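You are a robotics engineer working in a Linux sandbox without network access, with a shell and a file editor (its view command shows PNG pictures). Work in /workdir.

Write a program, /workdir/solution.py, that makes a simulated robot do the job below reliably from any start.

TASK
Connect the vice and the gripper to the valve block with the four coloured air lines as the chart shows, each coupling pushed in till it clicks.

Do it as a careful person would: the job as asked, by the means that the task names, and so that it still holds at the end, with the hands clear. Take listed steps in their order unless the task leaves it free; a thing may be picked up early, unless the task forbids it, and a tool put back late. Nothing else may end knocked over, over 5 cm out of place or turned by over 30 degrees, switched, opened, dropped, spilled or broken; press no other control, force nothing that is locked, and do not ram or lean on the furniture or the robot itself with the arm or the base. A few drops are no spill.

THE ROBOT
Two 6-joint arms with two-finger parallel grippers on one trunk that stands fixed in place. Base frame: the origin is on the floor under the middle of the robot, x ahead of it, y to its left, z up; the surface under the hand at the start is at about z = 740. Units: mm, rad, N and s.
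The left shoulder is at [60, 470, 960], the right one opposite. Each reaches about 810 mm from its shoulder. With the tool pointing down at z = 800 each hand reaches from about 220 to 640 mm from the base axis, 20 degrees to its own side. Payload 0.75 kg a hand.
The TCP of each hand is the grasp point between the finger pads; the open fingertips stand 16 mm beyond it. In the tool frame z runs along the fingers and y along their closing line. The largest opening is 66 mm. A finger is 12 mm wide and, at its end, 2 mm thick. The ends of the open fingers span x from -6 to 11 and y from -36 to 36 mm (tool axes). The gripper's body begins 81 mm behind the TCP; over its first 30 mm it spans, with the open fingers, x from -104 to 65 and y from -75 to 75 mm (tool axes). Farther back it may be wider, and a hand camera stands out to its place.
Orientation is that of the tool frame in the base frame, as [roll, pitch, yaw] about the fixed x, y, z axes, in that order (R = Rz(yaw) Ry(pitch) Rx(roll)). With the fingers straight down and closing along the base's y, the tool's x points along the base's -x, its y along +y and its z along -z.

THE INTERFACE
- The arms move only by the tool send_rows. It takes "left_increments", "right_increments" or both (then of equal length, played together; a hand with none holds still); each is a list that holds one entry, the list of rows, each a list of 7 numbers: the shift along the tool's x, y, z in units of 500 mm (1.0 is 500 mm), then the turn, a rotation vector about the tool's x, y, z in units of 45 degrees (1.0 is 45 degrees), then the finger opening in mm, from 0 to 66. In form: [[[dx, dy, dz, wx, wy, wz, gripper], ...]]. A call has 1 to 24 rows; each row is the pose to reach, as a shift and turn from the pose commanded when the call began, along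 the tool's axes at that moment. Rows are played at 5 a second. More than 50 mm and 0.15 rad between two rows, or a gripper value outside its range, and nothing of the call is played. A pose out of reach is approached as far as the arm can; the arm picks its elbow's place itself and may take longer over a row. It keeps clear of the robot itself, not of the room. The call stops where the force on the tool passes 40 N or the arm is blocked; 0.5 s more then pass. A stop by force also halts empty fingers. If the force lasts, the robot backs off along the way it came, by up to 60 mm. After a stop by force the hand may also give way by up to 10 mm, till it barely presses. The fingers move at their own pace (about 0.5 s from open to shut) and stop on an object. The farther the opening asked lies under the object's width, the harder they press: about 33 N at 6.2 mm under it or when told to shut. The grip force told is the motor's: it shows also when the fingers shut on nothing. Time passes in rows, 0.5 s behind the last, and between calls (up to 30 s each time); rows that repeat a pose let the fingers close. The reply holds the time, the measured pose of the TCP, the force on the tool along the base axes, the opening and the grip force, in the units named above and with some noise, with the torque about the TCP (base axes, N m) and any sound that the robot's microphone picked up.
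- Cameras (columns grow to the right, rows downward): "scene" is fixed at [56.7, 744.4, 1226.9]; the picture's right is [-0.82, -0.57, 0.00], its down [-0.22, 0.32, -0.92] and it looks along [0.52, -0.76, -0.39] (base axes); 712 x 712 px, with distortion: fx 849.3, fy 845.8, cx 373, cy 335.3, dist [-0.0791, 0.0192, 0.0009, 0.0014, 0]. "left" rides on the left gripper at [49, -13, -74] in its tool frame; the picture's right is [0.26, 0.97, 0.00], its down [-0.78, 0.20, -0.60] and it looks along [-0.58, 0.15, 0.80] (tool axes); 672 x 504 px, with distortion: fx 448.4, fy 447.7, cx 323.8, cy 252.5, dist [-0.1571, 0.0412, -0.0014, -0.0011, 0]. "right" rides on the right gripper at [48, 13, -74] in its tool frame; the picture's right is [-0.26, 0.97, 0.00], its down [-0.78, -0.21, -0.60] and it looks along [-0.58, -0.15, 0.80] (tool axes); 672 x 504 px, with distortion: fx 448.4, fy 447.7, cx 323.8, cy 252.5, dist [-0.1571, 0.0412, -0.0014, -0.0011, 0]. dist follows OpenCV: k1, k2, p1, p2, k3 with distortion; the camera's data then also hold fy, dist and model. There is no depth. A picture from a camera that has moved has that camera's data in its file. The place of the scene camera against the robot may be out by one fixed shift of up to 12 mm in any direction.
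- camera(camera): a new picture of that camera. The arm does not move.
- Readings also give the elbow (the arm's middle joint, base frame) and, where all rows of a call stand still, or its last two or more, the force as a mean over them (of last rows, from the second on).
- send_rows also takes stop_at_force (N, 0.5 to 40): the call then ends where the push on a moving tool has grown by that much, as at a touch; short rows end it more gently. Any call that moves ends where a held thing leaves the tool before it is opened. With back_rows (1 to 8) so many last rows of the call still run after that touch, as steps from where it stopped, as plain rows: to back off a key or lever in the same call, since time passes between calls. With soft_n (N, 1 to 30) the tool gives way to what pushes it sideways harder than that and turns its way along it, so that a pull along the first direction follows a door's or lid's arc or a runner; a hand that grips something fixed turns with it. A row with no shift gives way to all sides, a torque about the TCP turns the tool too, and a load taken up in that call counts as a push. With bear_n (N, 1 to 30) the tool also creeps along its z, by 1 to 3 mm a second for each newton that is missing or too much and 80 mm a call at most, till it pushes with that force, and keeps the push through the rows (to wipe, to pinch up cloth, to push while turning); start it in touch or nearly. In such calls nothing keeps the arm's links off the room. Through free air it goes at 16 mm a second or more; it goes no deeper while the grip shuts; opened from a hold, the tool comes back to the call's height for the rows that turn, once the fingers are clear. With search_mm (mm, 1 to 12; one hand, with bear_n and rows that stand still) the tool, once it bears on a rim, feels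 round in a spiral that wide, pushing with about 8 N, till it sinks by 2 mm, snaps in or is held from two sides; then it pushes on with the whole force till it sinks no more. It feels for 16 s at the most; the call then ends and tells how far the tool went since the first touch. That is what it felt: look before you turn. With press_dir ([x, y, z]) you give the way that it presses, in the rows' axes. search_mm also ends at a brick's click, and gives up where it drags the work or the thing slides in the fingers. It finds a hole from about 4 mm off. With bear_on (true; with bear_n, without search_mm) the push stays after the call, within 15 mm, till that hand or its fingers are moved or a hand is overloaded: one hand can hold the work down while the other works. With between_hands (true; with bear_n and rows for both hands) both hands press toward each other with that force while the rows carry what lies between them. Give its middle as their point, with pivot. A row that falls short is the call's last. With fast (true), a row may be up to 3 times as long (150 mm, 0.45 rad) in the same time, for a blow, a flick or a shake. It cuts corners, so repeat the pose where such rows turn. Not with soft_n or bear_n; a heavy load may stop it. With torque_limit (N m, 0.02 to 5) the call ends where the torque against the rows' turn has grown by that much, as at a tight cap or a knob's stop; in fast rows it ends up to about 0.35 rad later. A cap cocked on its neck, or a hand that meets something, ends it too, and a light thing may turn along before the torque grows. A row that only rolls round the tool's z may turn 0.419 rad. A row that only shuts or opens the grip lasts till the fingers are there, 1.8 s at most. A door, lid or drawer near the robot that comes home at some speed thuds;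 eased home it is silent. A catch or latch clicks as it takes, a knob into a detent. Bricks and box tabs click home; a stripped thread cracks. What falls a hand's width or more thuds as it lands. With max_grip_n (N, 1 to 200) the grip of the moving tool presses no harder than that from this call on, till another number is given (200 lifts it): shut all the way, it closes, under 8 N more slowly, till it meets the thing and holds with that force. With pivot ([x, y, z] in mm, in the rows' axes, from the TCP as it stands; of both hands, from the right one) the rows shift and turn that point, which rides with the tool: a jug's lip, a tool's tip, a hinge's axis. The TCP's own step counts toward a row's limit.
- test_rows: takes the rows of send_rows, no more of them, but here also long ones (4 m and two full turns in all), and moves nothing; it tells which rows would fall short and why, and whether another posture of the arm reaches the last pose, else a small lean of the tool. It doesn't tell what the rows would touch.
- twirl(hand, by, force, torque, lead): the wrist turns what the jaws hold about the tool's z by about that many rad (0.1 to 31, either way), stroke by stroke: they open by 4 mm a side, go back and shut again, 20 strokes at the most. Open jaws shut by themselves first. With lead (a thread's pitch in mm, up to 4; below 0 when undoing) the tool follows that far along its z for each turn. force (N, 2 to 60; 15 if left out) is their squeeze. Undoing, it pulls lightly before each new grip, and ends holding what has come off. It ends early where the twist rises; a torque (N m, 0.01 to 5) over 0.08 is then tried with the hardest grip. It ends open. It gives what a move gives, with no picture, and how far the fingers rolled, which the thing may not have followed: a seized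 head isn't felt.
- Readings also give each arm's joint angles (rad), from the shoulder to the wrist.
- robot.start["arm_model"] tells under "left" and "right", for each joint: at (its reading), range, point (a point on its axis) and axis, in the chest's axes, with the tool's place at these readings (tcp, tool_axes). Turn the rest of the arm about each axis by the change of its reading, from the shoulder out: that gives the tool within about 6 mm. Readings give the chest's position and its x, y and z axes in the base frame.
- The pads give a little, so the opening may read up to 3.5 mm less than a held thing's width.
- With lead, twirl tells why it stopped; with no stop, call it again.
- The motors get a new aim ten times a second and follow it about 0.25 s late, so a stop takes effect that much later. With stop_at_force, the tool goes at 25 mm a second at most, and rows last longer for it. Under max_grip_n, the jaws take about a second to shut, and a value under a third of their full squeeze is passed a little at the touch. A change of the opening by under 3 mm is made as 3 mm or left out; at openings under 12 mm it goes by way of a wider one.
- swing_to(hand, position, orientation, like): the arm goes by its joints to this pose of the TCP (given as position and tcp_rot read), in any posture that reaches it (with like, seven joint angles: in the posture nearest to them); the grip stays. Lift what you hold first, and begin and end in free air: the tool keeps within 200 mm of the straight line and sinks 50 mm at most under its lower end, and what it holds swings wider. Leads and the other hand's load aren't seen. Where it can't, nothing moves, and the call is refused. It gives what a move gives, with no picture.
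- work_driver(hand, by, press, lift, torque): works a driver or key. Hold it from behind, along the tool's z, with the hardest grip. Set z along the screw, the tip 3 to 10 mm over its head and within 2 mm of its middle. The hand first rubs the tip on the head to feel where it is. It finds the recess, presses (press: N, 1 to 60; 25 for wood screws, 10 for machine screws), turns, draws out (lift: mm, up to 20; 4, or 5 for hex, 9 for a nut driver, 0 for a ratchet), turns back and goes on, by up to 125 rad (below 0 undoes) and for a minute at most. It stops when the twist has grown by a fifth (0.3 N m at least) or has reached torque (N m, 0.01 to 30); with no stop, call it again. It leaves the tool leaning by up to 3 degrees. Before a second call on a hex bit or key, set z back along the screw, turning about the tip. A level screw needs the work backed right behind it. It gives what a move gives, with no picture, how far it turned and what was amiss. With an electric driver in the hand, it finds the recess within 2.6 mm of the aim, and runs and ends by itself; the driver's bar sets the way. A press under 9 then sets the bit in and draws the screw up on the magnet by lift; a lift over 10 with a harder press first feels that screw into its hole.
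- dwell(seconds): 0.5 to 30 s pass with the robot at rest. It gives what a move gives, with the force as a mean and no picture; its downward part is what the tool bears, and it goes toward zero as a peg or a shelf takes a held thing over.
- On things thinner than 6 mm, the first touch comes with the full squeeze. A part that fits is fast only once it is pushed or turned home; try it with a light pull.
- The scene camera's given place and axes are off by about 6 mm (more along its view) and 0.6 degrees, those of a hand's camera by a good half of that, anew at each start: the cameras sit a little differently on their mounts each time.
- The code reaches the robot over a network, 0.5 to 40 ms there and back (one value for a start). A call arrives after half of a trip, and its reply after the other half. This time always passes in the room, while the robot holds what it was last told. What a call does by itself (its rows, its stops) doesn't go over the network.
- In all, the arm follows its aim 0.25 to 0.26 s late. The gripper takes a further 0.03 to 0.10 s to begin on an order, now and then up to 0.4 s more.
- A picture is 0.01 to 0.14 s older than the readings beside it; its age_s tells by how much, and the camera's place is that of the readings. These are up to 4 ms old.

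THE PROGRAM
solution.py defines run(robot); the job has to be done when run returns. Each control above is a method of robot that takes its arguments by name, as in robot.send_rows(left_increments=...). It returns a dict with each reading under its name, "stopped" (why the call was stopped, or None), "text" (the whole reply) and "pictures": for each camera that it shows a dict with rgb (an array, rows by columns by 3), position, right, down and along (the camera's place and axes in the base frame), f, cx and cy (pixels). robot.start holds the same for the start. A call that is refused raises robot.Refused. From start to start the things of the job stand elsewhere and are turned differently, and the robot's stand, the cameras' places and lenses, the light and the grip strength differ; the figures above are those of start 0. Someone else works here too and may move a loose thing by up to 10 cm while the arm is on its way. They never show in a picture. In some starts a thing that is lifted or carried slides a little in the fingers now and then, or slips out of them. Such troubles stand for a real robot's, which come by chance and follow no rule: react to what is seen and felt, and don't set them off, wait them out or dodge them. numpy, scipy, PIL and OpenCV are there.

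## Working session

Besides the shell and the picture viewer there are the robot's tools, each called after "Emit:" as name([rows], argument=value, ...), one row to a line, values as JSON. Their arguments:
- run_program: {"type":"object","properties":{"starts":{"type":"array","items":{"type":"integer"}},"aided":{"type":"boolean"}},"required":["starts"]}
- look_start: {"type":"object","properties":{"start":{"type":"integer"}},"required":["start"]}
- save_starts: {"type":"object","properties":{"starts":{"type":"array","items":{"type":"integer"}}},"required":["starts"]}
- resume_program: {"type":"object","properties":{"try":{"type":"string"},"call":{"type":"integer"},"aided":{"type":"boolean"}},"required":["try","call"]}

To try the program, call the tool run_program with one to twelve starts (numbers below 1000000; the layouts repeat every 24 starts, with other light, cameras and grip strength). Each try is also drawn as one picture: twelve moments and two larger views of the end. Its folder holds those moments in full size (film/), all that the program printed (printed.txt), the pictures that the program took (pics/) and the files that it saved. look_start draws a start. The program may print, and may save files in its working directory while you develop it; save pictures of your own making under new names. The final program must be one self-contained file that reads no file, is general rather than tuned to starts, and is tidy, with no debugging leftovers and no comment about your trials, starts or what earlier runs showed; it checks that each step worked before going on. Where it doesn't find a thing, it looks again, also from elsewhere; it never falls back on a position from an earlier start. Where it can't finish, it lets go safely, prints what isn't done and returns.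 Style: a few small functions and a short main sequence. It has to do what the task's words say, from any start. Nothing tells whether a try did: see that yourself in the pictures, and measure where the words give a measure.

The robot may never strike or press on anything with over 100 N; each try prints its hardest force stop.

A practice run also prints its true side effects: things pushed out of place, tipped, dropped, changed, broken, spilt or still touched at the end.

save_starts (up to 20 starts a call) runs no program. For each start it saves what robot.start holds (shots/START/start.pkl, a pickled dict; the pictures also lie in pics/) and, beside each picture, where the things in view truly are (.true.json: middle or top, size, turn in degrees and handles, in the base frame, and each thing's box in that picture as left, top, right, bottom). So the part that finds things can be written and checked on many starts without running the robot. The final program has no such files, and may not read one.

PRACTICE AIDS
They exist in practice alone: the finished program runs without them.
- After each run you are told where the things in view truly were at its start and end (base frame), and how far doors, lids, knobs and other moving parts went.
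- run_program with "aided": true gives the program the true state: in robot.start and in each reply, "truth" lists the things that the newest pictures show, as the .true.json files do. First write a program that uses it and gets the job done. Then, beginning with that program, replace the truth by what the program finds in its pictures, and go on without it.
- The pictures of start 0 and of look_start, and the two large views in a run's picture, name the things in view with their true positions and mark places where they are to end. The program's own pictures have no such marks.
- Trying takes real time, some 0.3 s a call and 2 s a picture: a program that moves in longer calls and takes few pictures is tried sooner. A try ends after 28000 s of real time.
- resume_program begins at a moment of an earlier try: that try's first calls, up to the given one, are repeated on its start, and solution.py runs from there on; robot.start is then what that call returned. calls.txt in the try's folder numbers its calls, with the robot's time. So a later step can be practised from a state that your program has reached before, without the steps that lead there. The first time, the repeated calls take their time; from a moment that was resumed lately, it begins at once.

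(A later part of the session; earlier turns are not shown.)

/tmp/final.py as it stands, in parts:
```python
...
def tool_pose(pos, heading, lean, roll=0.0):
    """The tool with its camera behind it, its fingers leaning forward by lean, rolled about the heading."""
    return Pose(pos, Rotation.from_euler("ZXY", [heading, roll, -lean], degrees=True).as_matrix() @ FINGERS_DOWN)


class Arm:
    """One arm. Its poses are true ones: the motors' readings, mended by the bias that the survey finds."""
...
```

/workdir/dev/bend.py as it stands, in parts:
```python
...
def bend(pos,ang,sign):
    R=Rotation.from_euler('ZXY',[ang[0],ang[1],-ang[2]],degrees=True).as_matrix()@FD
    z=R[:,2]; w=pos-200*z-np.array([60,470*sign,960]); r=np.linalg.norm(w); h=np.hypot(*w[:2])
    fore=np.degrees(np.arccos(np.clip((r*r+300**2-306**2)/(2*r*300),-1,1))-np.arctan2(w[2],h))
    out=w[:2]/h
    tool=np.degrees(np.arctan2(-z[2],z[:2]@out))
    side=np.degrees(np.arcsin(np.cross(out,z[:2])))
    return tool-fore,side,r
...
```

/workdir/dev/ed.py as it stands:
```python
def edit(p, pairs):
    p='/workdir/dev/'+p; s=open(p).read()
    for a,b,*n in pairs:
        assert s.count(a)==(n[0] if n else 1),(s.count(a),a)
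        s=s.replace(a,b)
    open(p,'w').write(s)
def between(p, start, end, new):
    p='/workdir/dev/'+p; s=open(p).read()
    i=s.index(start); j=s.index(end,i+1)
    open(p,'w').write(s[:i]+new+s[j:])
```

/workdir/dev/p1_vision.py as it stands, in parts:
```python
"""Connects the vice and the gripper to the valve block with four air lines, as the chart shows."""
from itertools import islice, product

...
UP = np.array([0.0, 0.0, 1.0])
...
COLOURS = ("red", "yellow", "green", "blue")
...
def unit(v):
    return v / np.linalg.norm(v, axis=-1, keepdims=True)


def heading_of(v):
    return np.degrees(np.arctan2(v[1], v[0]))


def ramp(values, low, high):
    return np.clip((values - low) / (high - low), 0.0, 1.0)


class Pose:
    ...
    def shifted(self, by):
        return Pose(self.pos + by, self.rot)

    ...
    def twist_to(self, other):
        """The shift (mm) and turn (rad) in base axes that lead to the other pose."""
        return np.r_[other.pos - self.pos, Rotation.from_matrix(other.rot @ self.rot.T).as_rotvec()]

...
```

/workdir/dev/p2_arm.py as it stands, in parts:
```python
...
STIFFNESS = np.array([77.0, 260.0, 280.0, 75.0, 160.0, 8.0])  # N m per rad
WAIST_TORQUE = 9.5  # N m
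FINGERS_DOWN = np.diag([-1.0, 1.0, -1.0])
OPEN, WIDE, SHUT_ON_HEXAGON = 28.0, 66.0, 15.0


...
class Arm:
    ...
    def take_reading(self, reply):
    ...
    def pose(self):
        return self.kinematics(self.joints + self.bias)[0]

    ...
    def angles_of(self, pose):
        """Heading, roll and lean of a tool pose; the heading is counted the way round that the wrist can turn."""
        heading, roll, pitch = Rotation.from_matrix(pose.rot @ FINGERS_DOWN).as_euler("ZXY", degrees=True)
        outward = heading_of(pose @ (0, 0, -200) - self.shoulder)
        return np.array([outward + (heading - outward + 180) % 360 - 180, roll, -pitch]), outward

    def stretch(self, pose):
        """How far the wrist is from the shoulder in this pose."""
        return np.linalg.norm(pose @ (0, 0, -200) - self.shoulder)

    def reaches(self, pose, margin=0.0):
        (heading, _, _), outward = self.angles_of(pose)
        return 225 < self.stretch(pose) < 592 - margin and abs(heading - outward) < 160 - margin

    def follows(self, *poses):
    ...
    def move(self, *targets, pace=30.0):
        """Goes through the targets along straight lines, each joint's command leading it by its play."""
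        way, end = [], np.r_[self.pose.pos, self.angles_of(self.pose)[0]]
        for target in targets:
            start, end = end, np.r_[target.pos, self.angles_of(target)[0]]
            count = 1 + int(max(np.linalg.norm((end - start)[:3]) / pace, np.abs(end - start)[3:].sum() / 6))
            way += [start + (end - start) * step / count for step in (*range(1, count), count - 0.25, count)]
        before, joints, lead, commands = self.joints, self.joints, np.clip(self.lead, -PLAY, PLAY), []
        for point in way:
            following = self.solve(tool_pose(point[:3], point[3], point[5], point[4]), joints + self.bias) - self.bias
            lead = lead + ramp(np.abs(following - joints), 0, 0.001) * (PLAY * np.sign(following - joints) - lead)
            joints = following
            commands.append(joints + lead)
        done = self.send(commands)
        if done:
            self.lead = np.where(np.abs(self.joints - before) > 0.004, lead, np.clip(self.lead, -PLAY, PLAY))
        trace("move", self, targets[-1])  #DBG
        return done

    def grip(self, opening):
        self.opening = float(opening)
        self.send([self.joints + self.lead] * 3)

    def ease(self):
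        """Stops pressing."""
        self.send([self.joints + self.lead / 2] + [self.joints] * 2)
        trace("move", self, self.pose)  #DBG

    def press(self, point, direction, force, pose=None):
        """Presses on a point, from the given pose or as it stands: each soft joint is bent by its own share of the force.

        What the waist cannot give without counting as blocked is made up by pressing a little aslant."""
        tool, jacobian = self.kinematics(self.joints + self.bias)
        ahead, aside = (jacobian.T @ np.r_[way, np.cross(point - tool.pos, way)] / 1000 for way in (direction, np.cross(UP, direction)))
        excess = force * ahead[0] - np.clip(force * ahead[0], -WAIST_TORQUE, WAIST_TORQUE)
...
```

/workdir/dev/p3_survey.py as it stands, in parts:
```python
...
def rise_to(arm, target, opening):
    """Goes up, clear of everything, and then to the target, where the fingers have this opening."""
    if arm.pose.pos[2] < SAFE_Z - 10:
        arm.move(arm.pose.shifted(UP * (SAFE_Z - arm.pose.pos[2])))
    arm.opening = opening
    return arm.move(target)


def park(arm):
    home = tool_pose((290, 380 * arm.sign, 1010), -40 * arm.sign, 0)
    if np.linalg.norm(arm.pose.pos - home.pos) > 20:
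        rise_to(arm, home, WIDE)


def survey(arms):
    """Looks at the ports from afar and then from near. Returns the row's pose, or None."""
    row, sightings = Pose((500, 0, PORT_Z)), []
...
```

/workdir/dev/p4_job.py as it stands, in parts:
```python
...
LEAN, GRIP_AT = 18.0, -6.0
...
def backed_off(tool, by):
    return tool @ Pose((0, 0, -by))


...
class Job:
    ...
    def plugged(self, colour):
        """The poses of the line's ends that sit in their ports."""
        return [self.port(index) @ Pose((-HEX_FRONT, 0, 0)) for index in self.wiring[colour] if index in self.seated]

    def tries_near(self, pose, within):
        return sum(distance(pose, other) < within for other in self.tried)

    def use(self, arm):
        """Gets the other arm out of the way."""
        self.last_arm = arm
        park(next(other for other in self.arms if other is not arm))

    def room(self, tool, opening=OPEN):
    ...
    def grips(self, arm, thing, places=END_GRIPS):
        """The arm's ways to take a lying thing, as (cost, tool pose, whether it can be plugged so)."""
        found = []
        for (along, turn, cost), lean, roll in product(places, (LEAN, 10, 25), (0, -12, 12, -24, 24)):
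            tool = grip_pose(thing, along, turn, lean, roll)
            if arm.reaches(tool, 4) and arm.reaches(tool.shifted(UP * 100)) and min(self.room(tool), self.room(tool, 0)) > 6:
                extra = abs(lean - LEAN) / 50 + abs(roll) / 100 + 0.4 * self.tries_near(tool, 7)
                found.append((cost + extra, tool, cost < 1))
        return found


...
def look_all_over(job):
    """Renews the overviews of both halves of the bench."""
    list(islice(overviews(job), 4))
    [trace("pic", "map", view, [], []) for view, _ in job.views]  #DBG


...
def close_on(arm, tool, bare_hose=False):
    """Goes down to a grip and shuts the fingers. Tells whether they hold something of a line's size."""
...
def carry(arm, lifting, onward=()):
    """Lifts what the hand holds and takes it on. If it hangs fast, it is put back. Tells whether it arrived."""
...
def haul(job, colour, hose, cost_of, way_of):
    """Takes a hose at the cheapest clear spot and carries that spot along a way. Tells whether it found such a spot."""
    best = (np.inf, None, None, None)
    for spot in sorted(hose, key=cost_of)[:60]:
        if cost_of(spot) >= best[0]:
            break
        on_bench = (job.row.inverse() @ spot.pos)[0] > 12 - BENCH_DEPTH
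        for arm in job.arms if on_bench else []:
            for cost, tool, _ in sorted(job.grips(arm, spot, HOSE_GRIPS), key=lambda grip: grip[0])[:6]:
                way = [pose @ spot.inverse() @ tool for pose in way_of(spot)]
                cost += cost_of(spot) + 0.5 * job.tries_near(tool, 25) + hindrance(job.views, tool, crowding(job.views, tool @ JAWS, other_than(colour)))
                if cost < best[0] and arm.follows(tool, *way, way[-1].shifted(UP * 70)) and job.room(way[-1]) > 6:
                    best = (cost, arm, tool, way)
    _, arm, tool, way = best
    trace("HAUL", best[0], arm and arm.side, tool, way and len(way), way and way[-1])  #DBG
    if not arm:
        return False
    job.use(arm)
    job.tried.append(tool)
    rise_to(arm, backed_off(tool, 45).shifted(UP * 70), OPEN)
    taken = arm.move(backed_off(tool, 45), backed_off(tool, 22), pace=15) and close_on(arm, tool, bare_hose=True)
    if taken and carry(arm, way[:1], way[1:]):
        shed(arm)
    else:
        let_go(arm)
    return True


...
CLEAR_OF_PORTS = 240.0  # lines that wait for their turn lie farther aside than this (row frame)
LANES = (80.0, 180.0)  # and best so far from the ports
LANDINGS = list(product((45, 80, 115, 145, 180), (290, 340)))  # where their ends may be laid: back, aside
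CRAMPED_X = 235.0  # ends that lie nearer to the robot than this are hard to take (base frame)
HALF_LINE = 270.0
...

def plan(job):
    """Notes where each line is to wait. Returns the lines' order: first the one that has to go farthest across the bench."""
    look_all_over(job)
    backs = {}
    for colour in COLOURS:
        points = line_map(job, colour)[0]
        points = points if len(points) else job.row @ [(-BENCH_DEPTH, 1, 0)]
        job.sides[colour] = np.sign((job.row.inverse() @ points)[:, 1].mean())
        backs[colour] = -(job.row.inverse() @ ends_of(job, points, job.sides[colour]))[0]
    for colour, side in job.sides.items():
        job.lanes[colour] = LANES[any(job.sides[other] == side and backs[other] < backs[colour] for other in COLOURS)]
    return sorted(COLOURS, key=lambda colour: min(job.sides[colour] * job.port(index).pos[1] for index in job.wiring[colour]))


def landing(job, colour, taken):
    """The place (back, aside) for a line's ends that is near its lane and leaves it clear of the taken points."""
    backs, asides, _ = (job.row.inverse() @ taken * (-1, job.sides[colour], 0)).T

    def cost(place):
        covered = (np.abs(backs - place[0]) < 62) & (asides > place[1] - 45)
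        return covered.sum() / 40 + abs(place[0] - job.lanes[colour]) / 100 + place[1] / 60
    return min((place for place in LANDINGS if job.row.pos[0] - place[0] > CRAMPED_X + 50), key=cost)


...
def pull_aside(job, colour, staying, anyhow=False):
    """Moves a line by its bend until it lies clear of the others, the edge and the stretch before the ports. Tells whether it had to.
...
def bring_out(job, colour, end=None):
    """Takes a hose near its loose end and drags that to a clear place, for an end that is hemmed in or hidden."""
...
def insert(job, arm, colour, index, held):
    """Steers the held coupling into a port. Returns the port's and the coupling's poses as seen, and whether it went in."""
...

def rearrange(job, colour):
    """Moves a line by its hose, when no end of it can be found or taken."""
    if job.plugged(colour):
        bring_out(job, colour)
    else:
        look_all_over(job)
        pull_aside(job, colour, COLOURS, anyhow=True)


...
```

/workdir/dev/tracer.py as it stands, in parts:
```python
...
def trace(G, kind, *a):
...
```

```bash
cd /workdir; grep -n -B6 -A5 't=259.9' runs/043_start114/log.txt | cut -c1-250;  grep -n -B6 -A5 't=880.5' runs/045_start108/log.txt | cut -c1-250; cat dev/resume.py dev/mkx.sh dev/mkfinal.sh
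```

```text
148-  pic 35 lying [263.8  -4.1 748.2] hpr[89.4  0.2 -5.1] 0.97
149-    mv l t=250.4 [267. -13. 770.] [89. 12. 18.] err [ 1.5 -7.8 23.6] 2.4 F[-3.7  8.6  0.7] w28.0
150-    mv l t=252.4 [266. -11. 765.] [89. 12. 18.] err [ 2.  -5.7 17.6] 1.9 F[ 3.4 -7.2  0.9] w28.0
151-    mv l t=253.9 [266. -11. 763.] [89. 12. 18.] err [ 2.6 -4.4 15. ] 1.7 F[ 4.3 -9.4  0.3] w28.0
152-    mv l t=255.2 [266. -10. 762.] [89. 12. 18.] err [ 3.7 -6.4 18.4] 2.2 F[-0.9  1.9  0. ] w28.0
153-gripped 0.0 25.8 1
154:    mv l t=259.9 [278. -30. 823.] [89. 11. 16.] err [ 0.9 -3.8 58.2] 5.9 F[ 2.2 -4.4 -2.9] w28.0
155-state 139 yellow
156-    mv l t=268.7 [ 316.  246. 1063.] [-89.   0. -24.] err [0.2 2.1 4.4] 1.8 F[ 6.7 -7.   2.5] w66.1
157-  pic 36 over [([265.0, -12.0, 748.0], 90, 1.0), ([313.0, -12.0, 748.0], 90, 1.0)]
158-WORK left yellow [265.2 -12.2 747.5] hpr[90.  0.  0.] vice OPEN 0
159-    mv l t=278.0 [264. -32. 842.] [88.  0. -5.] err [-0.8  1.2 -1.1] 0.6 F[ 1.3 -2.9  2.6] w66.1
651-    mv l t=872.1 [313. 206. 763.] [ 38. -21.  28.] err [ 0.5  0.4 -0.1] 1.5 F[-9.9 11.9 26.8] w13.7
652-    mv l t=873.1 [313. 207. 763.] [ 36. -21.  29.] err [ 0.4  0.1 -0.5] 0.8 F[-3.1 -1.4  3.6] w13.3
653-gripped 5.0 31.2 0
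654-    mv l t=876.7 [300. 206. 849.] [ 37. -21.  28.] err [ 0.8  1.8 -3.1] 2.2 F[-0.9  0.1 -5.1] w5.0
655-put 0.52 [338.4 288.3 748.5] hpr[39.6  0.  -0. ]
656-    mv l t=878.2 [287. 256. 835.] [ 32. -21.  28.] err [ 0.7 -1.1  1.9] 0.8 F[ 2.3 -5.2 -4. ] w5.0
657:    mv l t=880.5 [287. 256. 765.] [ 32. -21.  28.] err [ 0.8  1.6 -1.6] 16.8 F[-3.8  3.5  7.2] w5.0
658-    mv l t=883.0 [280. 255. 776.] [ 16. -12.  33.] err [ 0.9 -0.9  1.4] 0.8 F[ 2.1 -4.2 -6.7] w28.1
659-EV 528 left hand out of reach, approached as far as the arm can: row 2 (row 2: the arm would meet the robot's body; short by 9.0 mm and 0.0 rad)
660-    mv l t=885.2 [262. 256. 802.] [ 17. -13.  33.] err [  9.6  -1.3 -15.3] 0.1 F[ 2.9 -4.9 -5.7] w54.0
661-state 528 blue
662-    mv l t=886.6 [272. 255. 865.] [ 17. -13.  33.] err [-1.5  3.5  3.4] 0.3 F[ 0.5  0.5 -5.6] w54.0


def run(robot):
    import pickle, sys
    sys.path.insert(0, '/workdir/dev')
    import tracer
    table = eval(open('/workdir/dev/resume.txt').read())
    st = pickle.load(open(table, 'rb'))
    tracer.CALLS[0] = st['call']; tracer.ORDER[:] = st['order']
    arms = [Arm(robot, "left"), Arm(robot, "right")]
    for arm, d in zip(arms, st['arms']): arm.__dict__.update(d)
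    job = Job(arms, Pose(*st['row']), st['wiring'])
    job.seated, job.last_arm = st['seated'], arms[st['last']]
    order = st['order']
    if order and isinstance(order[0], tuple):
        job.sides = dict(order); order = [c for c, _ in order]; job.lanes = dict(zip(order, (180, 180, 80, 80)))
    elif order:
        job.sides, job.lanes, job.unheard = st['sides'], st['lanes'], st['unheard']
    else:
        order = plan(job)
    trace("order", order)
    for turn, colour in enumerate(order * 2):
        if job.free_ports(colour):
            if colour != st['colour']:
                make_room(job, colour, [other for other in order[turn + 1:] if not job.plugged(other)])
            connect_line(job, colour)
    for arm in arms:
        park(arm)
    print('missing', [name for index, name in enumerate(PORTS) if index not in job.seated - job.unheard])
#!/bin/bash
cd /workdir && cat dev/p1_vision.py dev/p2_arm.py dev/p3_survey.py dev/p4_job.py dev/p9_dbg.py $1 > solution.py && python3 -m py_compile solution.py && wc -l solution.py
#!/bin/bash
cd /workdir && cat dev/p1_vision.py dev/p2_arm.py dev/p3_survey.py dev/p4_job.py | grep -v '#DBG' > ${1:-solution.py} && python3 -m py_compile ${1:-solution.py} && wc -l ${1:-solution.py}
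```

```bash
cd /workdir/dev; mkdir -p bak45; cp p*.py bak45/; python3 - <<'E'
import sys; sys.path.insert(0,'/workdir/dev')
from ed import *
edit('p2_arm.py', [
('''    def reaches(self, pose, margin=0.0):
        (heading, _, _), outward = self.angles_of(pose)
        return 225 < self.stretch(pose) < 592 - margin and abs(heading - outward) < 160 - margin
''','''    def bend(self, pose):
        """How far the wrist is bent in the arm's plane. Near zero it may flip over."""
        toward = unit(pose @ WRIST - self.shoulder)
        forearm = np.arccos(min(self.stretch(pose) / ARM_LENGTH, 1)) - np.arcsin(toward[2])
        return np.degrees(np.arctan2(-pose.rot[2, 2], pose.rot[:2, 2] @ unit(toward[:2])) - forearm)

    def reaches(self, pose, margin=0.0):
        (heading, _, _), outward = self.angles_of(pose)
        in_range = 225 < self.stretch(pose) < 592 - margin and abs(heading - outward) < 160 - margin
        return in_range and self.bend(pose) > 2
'''),
('outward = heading_of(pose @ (0, 0, -200) - self.shoulder)','outward = heading_of(pose @ WRIST - self.shoulder)'),
('return np.linalg.norm(pose @ (0, 0, -200) - self.shoulder)','return np.linalg.norm(pose @ WRIST - self.shoulder)'),
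('''WAIST_TORQUE = 9.5  # N m
''','''WAIST_TORQUE = 9.5  # N m
WRIST = (0, 0, -200)  # in the tool frame
ARM_LENGTH = 606.0  # from shoulder to wrist
'''),
('''        """Goes through the targets along straight lines, each joint's command leading it by its play."""
''','''        """Goes straight through the targets, each joint's command leading it by its play. Tells whether it arrived."""
'''),
('''        trace("move", self, targets[-1])  #DBG
        return done
''','''        trace("move", self, targets[-1])  #DBG
        gap = targets[-1].twist_to(self.pose)
        return done and np.linalg.norm(gap[:3]) < 30 and np.linalg.norm(gap[3:]) < 0.35

    @property
    def flipped(self):
        return self.joints[4] < 0

    def unflip(self, pose):
        """Swings to a pose in free air so that the wrist is the usual way round again."""
        waist, shoulder, elbow = self.joints[:3].tolist()
        orientation = Rotation.from_matrix(pose.rot).as_euler("xyz").tolist()
        with suppress(self.robot.Refused):
            self.take_reading(self.robot.swing_to(hand=self.side, position=pose.pos.tolist(), orientation=orientation,
                                                  like=[waist, shoulder, 0, elbow, 0, 1, 0]))
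            self.lead = np.zeros(6)
        trace("UNFLIP", self.joints)  #DBG
'''),
])
edit('p1_vision.py', [('from itertools import','from contextlib import suppress\nfrom itertools import')])
edit('p3_survey.py', [('''        rise_to(arm, home, WIDE)

''','''        rise_to(arm, home, WIDE)
    if arm.flipped:
        arm.unflip(home)

''')])
edit('p4_job.py', [
('''        """Gets the other arm out of the way."""
        self.last_arm = arm
        park(next(other for other in self.arms if other is not arm))
''','''        """Gets the other arm out of the way, and this one into its usual posture."""
        self.last_arm = arm
        park(next(other for other in self.arms if other is not arm))
        if arm.flipped:
            park(arm)
'''),
('''                extra = abs(lean - LEAN) / 50 + abs(roll) / 100 + 0.4 * self.tries_near(tool, 7)
                found.append((cost + extra, tool, cost < 1))
''','''                extra = abs(lean - LEAN) / 50 + abs(roll) / 100 + 0.3 * ramp(arm.bend(tool), 10, 2)
                found.append((cost + extra + 0.4 * self.tries_near(tool, 7), tool, cost < 1))
'''),
('''    rise_to(arm, backed_off(tool, 45).shifted(UP * 70), OPEN)
    taken = arm.move(backed_off(tool, 45), backed_off(tool, 22), pace=15) and close_on(arm, tool, bare_hose=True)
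    if taken and carry(arm, way[:1], way[1:]):
''','''    above = backed_off(tool, 45)
    near = rise_to(arm, above.shifted(UP * 70), OPEN) and arm.move(above, backed_off(tool, 22), pace=15)
    if near and close_on(arm, tool, bare_hose=True) and carry(arm, way[:1], way[1:]):
'''),
('''LANES = (80.0, 180.0)  # and best so far from the ports
LANDINGS = list(product((45, 80, 115, 145, 180), (290, 340)))  # where their ends may be laid: back, aside
''','''LANE_WIDTH = 100.0  # two of them lie side by side on each half of the bench
'''),
('''def plan(job):''','''def outer_lane(job):
    """How far from the ports the outer of two waiting lines is to lie."""
    return min(180.0, job.row.pos[0] - CRAMPED_X - 65)


def plan(job):'''),
('''        job.lanes[colour] = LANES[any(job.sides[other] == side and backs[other] < backs[colour] for other in COLOURS)]
''','''        outer = any(job.sides[other] == side and backs[other] < backs[colour] for other in COLOURS)
        job.lanes[colour] = outer_lane(job) - (0 if outer else LANE_WIDTH)
'''),
('''    return min((place for place in LANDINGS if job.row.pos[0] - place[0] > CRAMPED_X + 50), key=cost)
''','''    return min(product(np.linspace(45, outer_lane(job), 5), (290, 340)), key=cost)
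'''),
('''    """Moves a line by its hose, when no end of it can be found or taken."""
    if job.plugged(colour):
        bring_out(job, colour)
    else:
        look_all_over(job)
        pull_aside(job, colour, COLOURS, anyhow=True)
''','''    """Moves a line by its hose, when no end of it can be found or taken. Tells whether there was a way to."""
    if job.plugged(colour):
        return bring_out(job, colour)
    look_all_over(job)
    return pull_aside(job, colour, COLOURS, anyhow=True)
'''),
('''        else:
            rearrange(job, colour)
            misses = 0
''','''        elif rearrange(job, colour) or misses:
            misses = 0
        else:
            break
'''),
])
E
grep -n 'LANES\|LANDINGS' p*.py; ls ../runs/045_start134/state; sed -n 1,12p ../runs/045_start134/log.txt | cut -c1-100; grep -n '^state' ../runs/045_start134/log.txt | head -3
```

```text
213.pkl
230.pkl
275.pkl
323.pkl
334.pkl
351.pkl
378.pkl
39.pkl
412.pkl
454.pkl
465.pkl
485.pkl
526.pkl
559.pkl
570.pkl
591.pkl
616.pkl
653.pkl
685.pkl
715.pkl
    mv l t=1.8 [330. 170. 970.] [ 0.  0. -0.] err [-1.2 -0.9 -0.7] 0.3 F[ 7.3 -7.4  0.4] w66.0
  pic 1 row
    mv l t=3.2 [290. 120. 970.] [ 0.  0. -0.] err [-0.3  1.7 -1.6] 0.4 F[-4.8  6.5 -1.9] w66.0
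  pic 2 row [462.2 160.  783.2] hpr[-1.7 -0.3  3.2] 201.0
    mv l t=5.9 [ 290.  380. 1010.] [-40.   0.  -0.] err [ 0.6 -0.6  2.4] 0.7 F[ 5.3 -2.2  1.1] w66.0
    mv r t=7.6 [ 330. -170.  970.] [ 0.  0. -0.] err [ 0.1 -0.6 -2.7] 0.6 F[-5.7 -6.3 -1.3] w66.0
  pic 3 row [ 451.2 -215.   779.6] hpr[-0.   0.9 -3.6] -154.0
    mv r t=10.1 [ 290. -380. 1010.] [40.  0. -0.] err [-1.   0.9  1.9] 1.1 F[6.  2.5 2. ] w66.0
cal [[-0.6, -0.4, -0.1, 2.0, -1.3, 0.2, 0.0, 0.7, 0.1], [-0.7, -0.4, -0.2, 1.5, -1.8, -0.5, -0.0, -0
    mv l t=14.0 [319. -48. 893.] [ -0. -10.  10.] err [ 1.1  2.7 -7.9] 1.1 F[-3.8  8.1  1.5] w66.0
  pic 4 row [457.3 -50.7 785.7] hpr[-0.8 -2.7 -0.1] 0.0
cal [[-0.9, -0.3, -0.2, 2.7, -0.8, 0.3, 0.1, 0.8, -0.5], [-0.5, -0.5, -0.2, 1.7, -1.7, -0.7, 0.1, -0
53:state 39 None
226:state 213 green
245:state 230 green
```

```bash
cd /workdir; cat > dev/x_unflip.py <<'E'


def run(robot):
    arms = [Arm(robot, "left"), Arm(robot, "right")]
    for arm in arms:
        print(arm.side, arm.joints.round(2), arm.flipped)
        park(arm)
        print(arm.side, arm.joints.round(2), arm.flipped, arm.pose.pos.round(), arm.angles_of(arm.pose)[0].round(), arm.text[-300:])
    arm = arms[1]
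    print(arm.move(tool_pose((267, -470, 1063), 88, -24)), arm.joints.round(2), arm.angles_of(arm.pose)[0].round())
    park(arm)
E
dev/mkx.sh dev/x_unflip.py
```

```text
1520 solution.py
```

Emit:
resume_program(try="045_start134", call=146)

```text
start 134: the program ran to its end; ended at 292 s after 4 calls; force stops 0; side effects: none; picture: runs/046_start134/film.png
truly, at the start (base frame, mm): blue air line middle [343.0, 232.0, 744.0]; blue coupling middle [306.0, 92.0, 747.0], turned 56.0 degrees; blue coupling middle [354.0, 88.0, 747.0], turned 98.0 degrees; yellow air line middle [236.0, -282.0, 744.0]; yellow coupling middle [204.0, -142.0, 747.0], turned 43.0 degrees; yellow coupling middle [252.0, -139.0, 747.0], turned 117.0 degrees; red air line middle [328.0, -236.0, 744.0]; red coupling middle [360.0, -96.0, 747.0], turned 73.0 degrees; red coupling middle [405.0, -114.0, 747.0], turned 71.0 degrees; green air line middle [270.0, 136.0, 744.0]; green coupling middle [215.0, 8.0, 747.0], turned 60.0 degrees; green coupling middle [259.0, -10.0, 747.0], turned 68.0 degrees
truly, at the end (base frame, mm): blue air line middle [352.0, 379.0, 744.0]; blue coupling middle [316.0, 240.0, 747.0], turned 59.0 degrees; blue coupling middle [369.0, 235.0, 747.0], turned 92.0 degrees; yellow air line middle [338.0, -539.0, 748.0]; yellow coupling middle [268.0, -412.0, 747.0], turned -70.0 degrees; yellow coupling middle [291.0, -407.0, 748.0], turned -43.0 degrees; red air line middle [337.0, -481.0, 744.0]; red coupling middle [311.0, -351.0, 747.0], turned 58.0 degrees; red coupling middle [354.0, -329.0, 747.0], turned 63.0 degrees; green air line middle [270.0, 136.0, 744.0]; green coupling middle [215.0, 8.0, 747.0], turned 55.0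 degrees; green coupling middle [259.0, -10.0, 747.0], turned 73.0 degrees
left [ 0.38 -0.35  2.1  -0.05  1.41 -0.34] False
left [ 0.38 -0.35  2.1  -0.05  1.41 -0.34] False [ 290.  387. 1009.] [-42.   2.  -2.] taken
right [ 0.38 -0.44  2.05  2.72 -1.67 -3.03] True
right [ 0.4 -0.4  2.1  0.   1.4 -0.3] False [ 286. -380. 1005.] [40.  0. -1.] -5.6, -0.7, -3.4]
right_ft_torque: [0.14, -0.15, -0.01]
right_width: 66.0
right_grasp_force: 0.0
right_joint angles: [0.375, -0.354, 0.0, 2.117, 0.003, 1.395, -0.33]
right_elbow: [14.9, -487.9, 1262.0]
chest position: [0.3, -0.0, 960.0]
chest axes: [[1.0, 0.0, 0.0], [0.0, 1.0, 0.0], [0.0, 0.0, 1.0]]
True [ 0.4 -0.4  2.  -0.4  1.7 -1.2] [ 88.  -0. -24.]
```

```bash
cd /workdir/dev; for f in p1_vision.py p2_arm.py p3_survey.py p4_job.py; do awk -v f=$f 'length($0)>120 && !/#DBG/ {print f":"NR": "$0}' $f; done
```

```text
p1_vision.py:116:         lens = np.array([[picture["f"], 0, picture["cx"]], [0, picture.get("fy", picture["f"]), picture["cy"]], [0, 0, 1]])
p1_vision.py:120:         maps = cv2.initUndistortRectifyMap(lens, np.array(picture.get("dist", [0] * 5), float), None, self.lens, size, cv2.CV_32FC1)
p1_vision.py:259:     beside = mean(either, [(x, side * y, z) for x, y, z in ((-10, 11, 0), (8, 11, 0), (20, 7, -3), (-27, 7.5, 0)) for side in (-1, 1)])
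p1_vision.py:274:     scores = likeness(view, colour, np.tile(spots, (len(axes), 1)), np.repeat(axes, len(spots), 0)).reshape(len(axes), -1)
p1_vision.py:279:         found.append(best_nearby(view, colour, start, np.arange(-7.5, 8, 1.5), np.arange(-2, 2.1), [0], headings=np.arange(-8, 9, 2)))
p1_vision.py:371:     pose, share = fit_outline(view, pose, lambda trial: ring_outline(view, trial, offsets), (20, 20, 20, 4, 4, 4), (4, 2, 2))
p2_arm.py:106:         return all(self.reaches(pose) for pose in poses) and np.all(np.abs(np.diff([self.angles_of(pose)[0][0] for pose in poses])) < 180)
p2_arm.py:124:             rows = [[*step.pos / 500, *Rotation.from_matrix(step.rot).as_rotvec() / (np.pi / 4), self.opening] for step in steps]
p2_arm.py:178:         """Presses on a point, from the given pose or as it stands: each soft joint is bent by its own share of the force.
p2_arm.py:182:         ahead, aside = (jacobian.T @ np.r_[way, np.cross(point - tool.pos, way)] / 1000 for way in (direction, np.cross(UP, direction)))
p2_arm.py:184:         shift, onward = (np.linalg.lstsq(jacobian, twist, rcond=1e-6)[0] for twist in (tool.twist_to(pose or tool), np.r_[direction, 0, 0, 0]))
p3_survey.py:5: # Places in the row's frame from which an arm looks at the ports: back, aside, up, heading, lean, roll (left arm's signs).
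p3_survey.py:24:             gaps.append(forgiving(np.r_[gap[:3] / (np.linalg.norm(seen.pos) / 130), np.degrees(gap[3:]) / (0.7, 1.5, 0.7)], 2) * 2)
p3_survey.py:61:         if not any(sight(arm, tool_pose((x, y * arm.sign, 970), 0, 0), 100) for x, y in ((330, 170), (290, 120), (370, 220))):
p3_survey.py:67:             pose = tool_pose(row @ (-back, aside * arm.sign, up), row.heading + heading * arm.sign, lean, roll * arm.sign)
p4_job.py:5: # Boxes as (low corner, high corner): the blocks with what stands on them (row frame), the robot's own platform (base frame).
p4_job.py:19: FINGER_PATH = np.array([(x, side * y, z) for x in (-6, -2, 3, 7, 11) for y in (13.5, 16.5) for z in (13, 8, 0, -12, -24) for side in (-1, 1)])
p4_job.py:25:     sections = [((-6, 11), 2, 16), ((-11, 15), 7, 0), ((-16, 20), 12, -15), ((-20, 24), 17, -32), ((-25, 28), 20, -48), ((-20, 22), 20, -65)]
p4_job.py:102:         """How far the hand stays from the blocks, the seated couplings and the platform, which the robot shuns widely."""
p4_job.py:123:             if arm.reaches(tool, 4) and arm.reaches(tool.shifted(UP * 100)) and min(self.room(tool), self.room(tool, 0)) > 6:
p4_job.py:141:             poses = [tool_pose(job.row @ (-back, (aside + more) * arm.sign, up), job.row.heading + heading * arm.sign, lean) for more in (0, 40, 80)]
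p4_job.py:159:     steepness = np.array([unit(view.camera.pos - grid)[..., 2] * (view.sample(view.val, grid) > 0.3) for view, _ in job.views])
p4_job.py:174:     """The couplings around a point that are neither plugged nor part of the blocks or the chart, as (pose, likeness)."""
p4_job.py:180:     return [(pose, score) for pose, score in level_couplings(view, colour, middle, radius) if score > 0.6 and is_loose(pose)]
p4_job.py:199:             if len(ends) < wanted and all(np.any(np.abs(other.inverse() @ pose.pos) > (36, 14, 50)) for _, other in ends):
p4_job.py:212:         likeliest, _ = best_nearby(view, colour, guess, np.arange(-6, 7, 2), np.arange(-4.5, 5, 1.5), (-4, 0, 4), (-6, 0, 6), (-14, 0, 14))
p4_job.py:225:     """The tool's pose from which the hand's camera looks closely at a lying coupling, or None if the arm cannot work there."""
p4_job.py:231:              for up, roll, (back, lean) in product((95, 120, 150), (0, -15, 15), ((45, 8), (20, -5), (0, -15), (60, 20))))
p4_job.py:247:     """The cost of a grip for lines that the fingers would land on, and for those points of the jaws that hold a foreign one."""
p4_job.py:258:         foreign = read_layer(view.painted(other_than(colour)), pixels) * np.all([depth_inside(hull, pixels) < -5 for hull in brass], 0)
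p4_job.py:264:     """Goes down by stages of (pose, force that means a touch), and eases off at a touch. Tells whether nothing stopped it."""
p4_job.py:299:     """Takes hold of a line's end and lifts it. Returns the coupling's pose in the tool frame and whether that is fit to plug."""
p4_job.py:345:     for back, y, heading in product(range(70, 191, 20), range(-360, 361, 20), (0, -20, 20, -40, 40, -65, 65, -90, 90, -135, 135)):
p4_job.py:348:         cost += 2 * any(distance(spot, end) > 380 for end in job.plugged(colour)) + sum(max(0, 1 - abs(y - lane) / 70) for lane in lanes)
p4_job.py:356:                 spare = max((585 - taker.stretch(grip_pose(spot, roll=12 * -taker.sign)) for taker in takers if taker.reaches(grip_pose(spot), -30)), default=-90)
p4_job.py:357:                 total = cost + max(0, 50 - spare) / 50 + 10 * crowding(job.views, spot @ patch, other_than(colour)).mean()
p4_job.py:358:                 total += 0.3 * job.tries_near(spot, 40) + 0.8 * (abs(arm.angles_of(tool)[0][0] - arm.angles_of(arm.pose)[0][0]) > 180)
p4_job.py:375:                 cost += cost_of(spot) + 0.5 * job.tries_near(tool, 25) + hindrance(job.views, tool, crowding(job.views, tool @ JAWS, other_than(colour)))
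p4_job.py:403:     """The middle of those points of a line that lie farthest from its side of the bench, which is where its ends are."""
p4_job.py:414:     """Notes where each line is to wait. Returns the lines' order: first the one that has to go farthest across the bench."""
p4_job.py:425:     return sorted(COLOURS, key=lambda colour: min(job.sides[colour] * job.port(index).pos[1] for index in job.wiring[colour]))
p4_job.py:453:         place = job.row @ (-170, y + side * np.sqrt(max(np.sum((spot.pos - ends) ** 2) - (x + 170) ** 2, 0)), HOSE_Z - PORT_Z)
p4_job.py:456:     return haul(job, colour, hose, lambda spot: cdist([spot.pos], jutting).min() / 50 - np.linalg.norm(spot.pos - ends) / 60, swinging)
p4_job.py:460:     """Moves a line by its bend until it lies clear of the others, the edge and the stretch before the ports. Tells whether it had to.
p4_job.py:462:     A line that dangles, or crosses another loose one and may be caught in it, is peeled off the bench and carried hanging."""
p4_job.py:468:     crossing = [other for other in others if sum(cv2.pointPolygonTest(outline, point[:2], True) > 10 for point in others[other]) > 10]
p4_job.py:479:         place = job.row @ (-back, side * min(aside + share * np.linalg.norm(spot.pos - ends), 610), HOSE_Z + height - PORT_Z)
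p4_job.py:486:         way = [spot.shifted((ends - spot.pos) * share + UP * height) for share, height in ((0.05, 100), (0.2, 220), (0.33, top))]
p4_job.py:487:         way += [in_lane(spot, share, height) for share, height in ((0.1, top), (0.1, top - 50), (0.45, 210), (0.75, 130), (1, 35), (1.1, 10))]
p4_job.py:488:         return [Pose(pose.pos, Pose.of(roll=side * TILT * ramp(pose.pos[2] - HOSE_Z, 10, 250)).rot @ pose.rot) for pose in way]
p4_job.py:490:     ways = [hanging, dragging] if (dangles or crossing) and not any(job.plugged(other) for other in crossing) else [dragging]
p4_job.py:491:     return any(haul(job, colour, hose, lambda spot: abs(bend - np.linalg.norm(spot.pos - ends)) / 40, way) for way in ways)
p4_job.py:557:     """The held coupling's pose in the tool frame as the picture shows it, or None, also if it sits too near the fingertips."""
p4_job.py:575:     seen, share = fit_outline(view, port, lambda trial: ring_outline(view, trial, [0], hidden), (3, 3, 3, 0.1, 0.1, 0.1), (12, 6, 3, 2))
p4_job.py:601:     """Pushes firmly and rocks the coupling a little about its nipple, until it clicks or slides in the fingers. Then eases off."""
p4_job.py:615:     """Steers the held coupling into a port. Returns the port's and the coupling's poses as seen, and whether it went in."""
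p4_job.py:666:     """Takes the held coupling to its port and pushes it in until it clicks. If it does not go in, it is laid down again."""
p4_job.py:721:     """Which end should go to which port, as (cost, end, port), so that the hose keeps its bend and drags the other end least."""
p4_job.py:743:             options.append((cost + 0.6 * job.tries_near(end, 9) + arm.stretch(grip_pose(end)) / 1000, (arm, end, index)))
```

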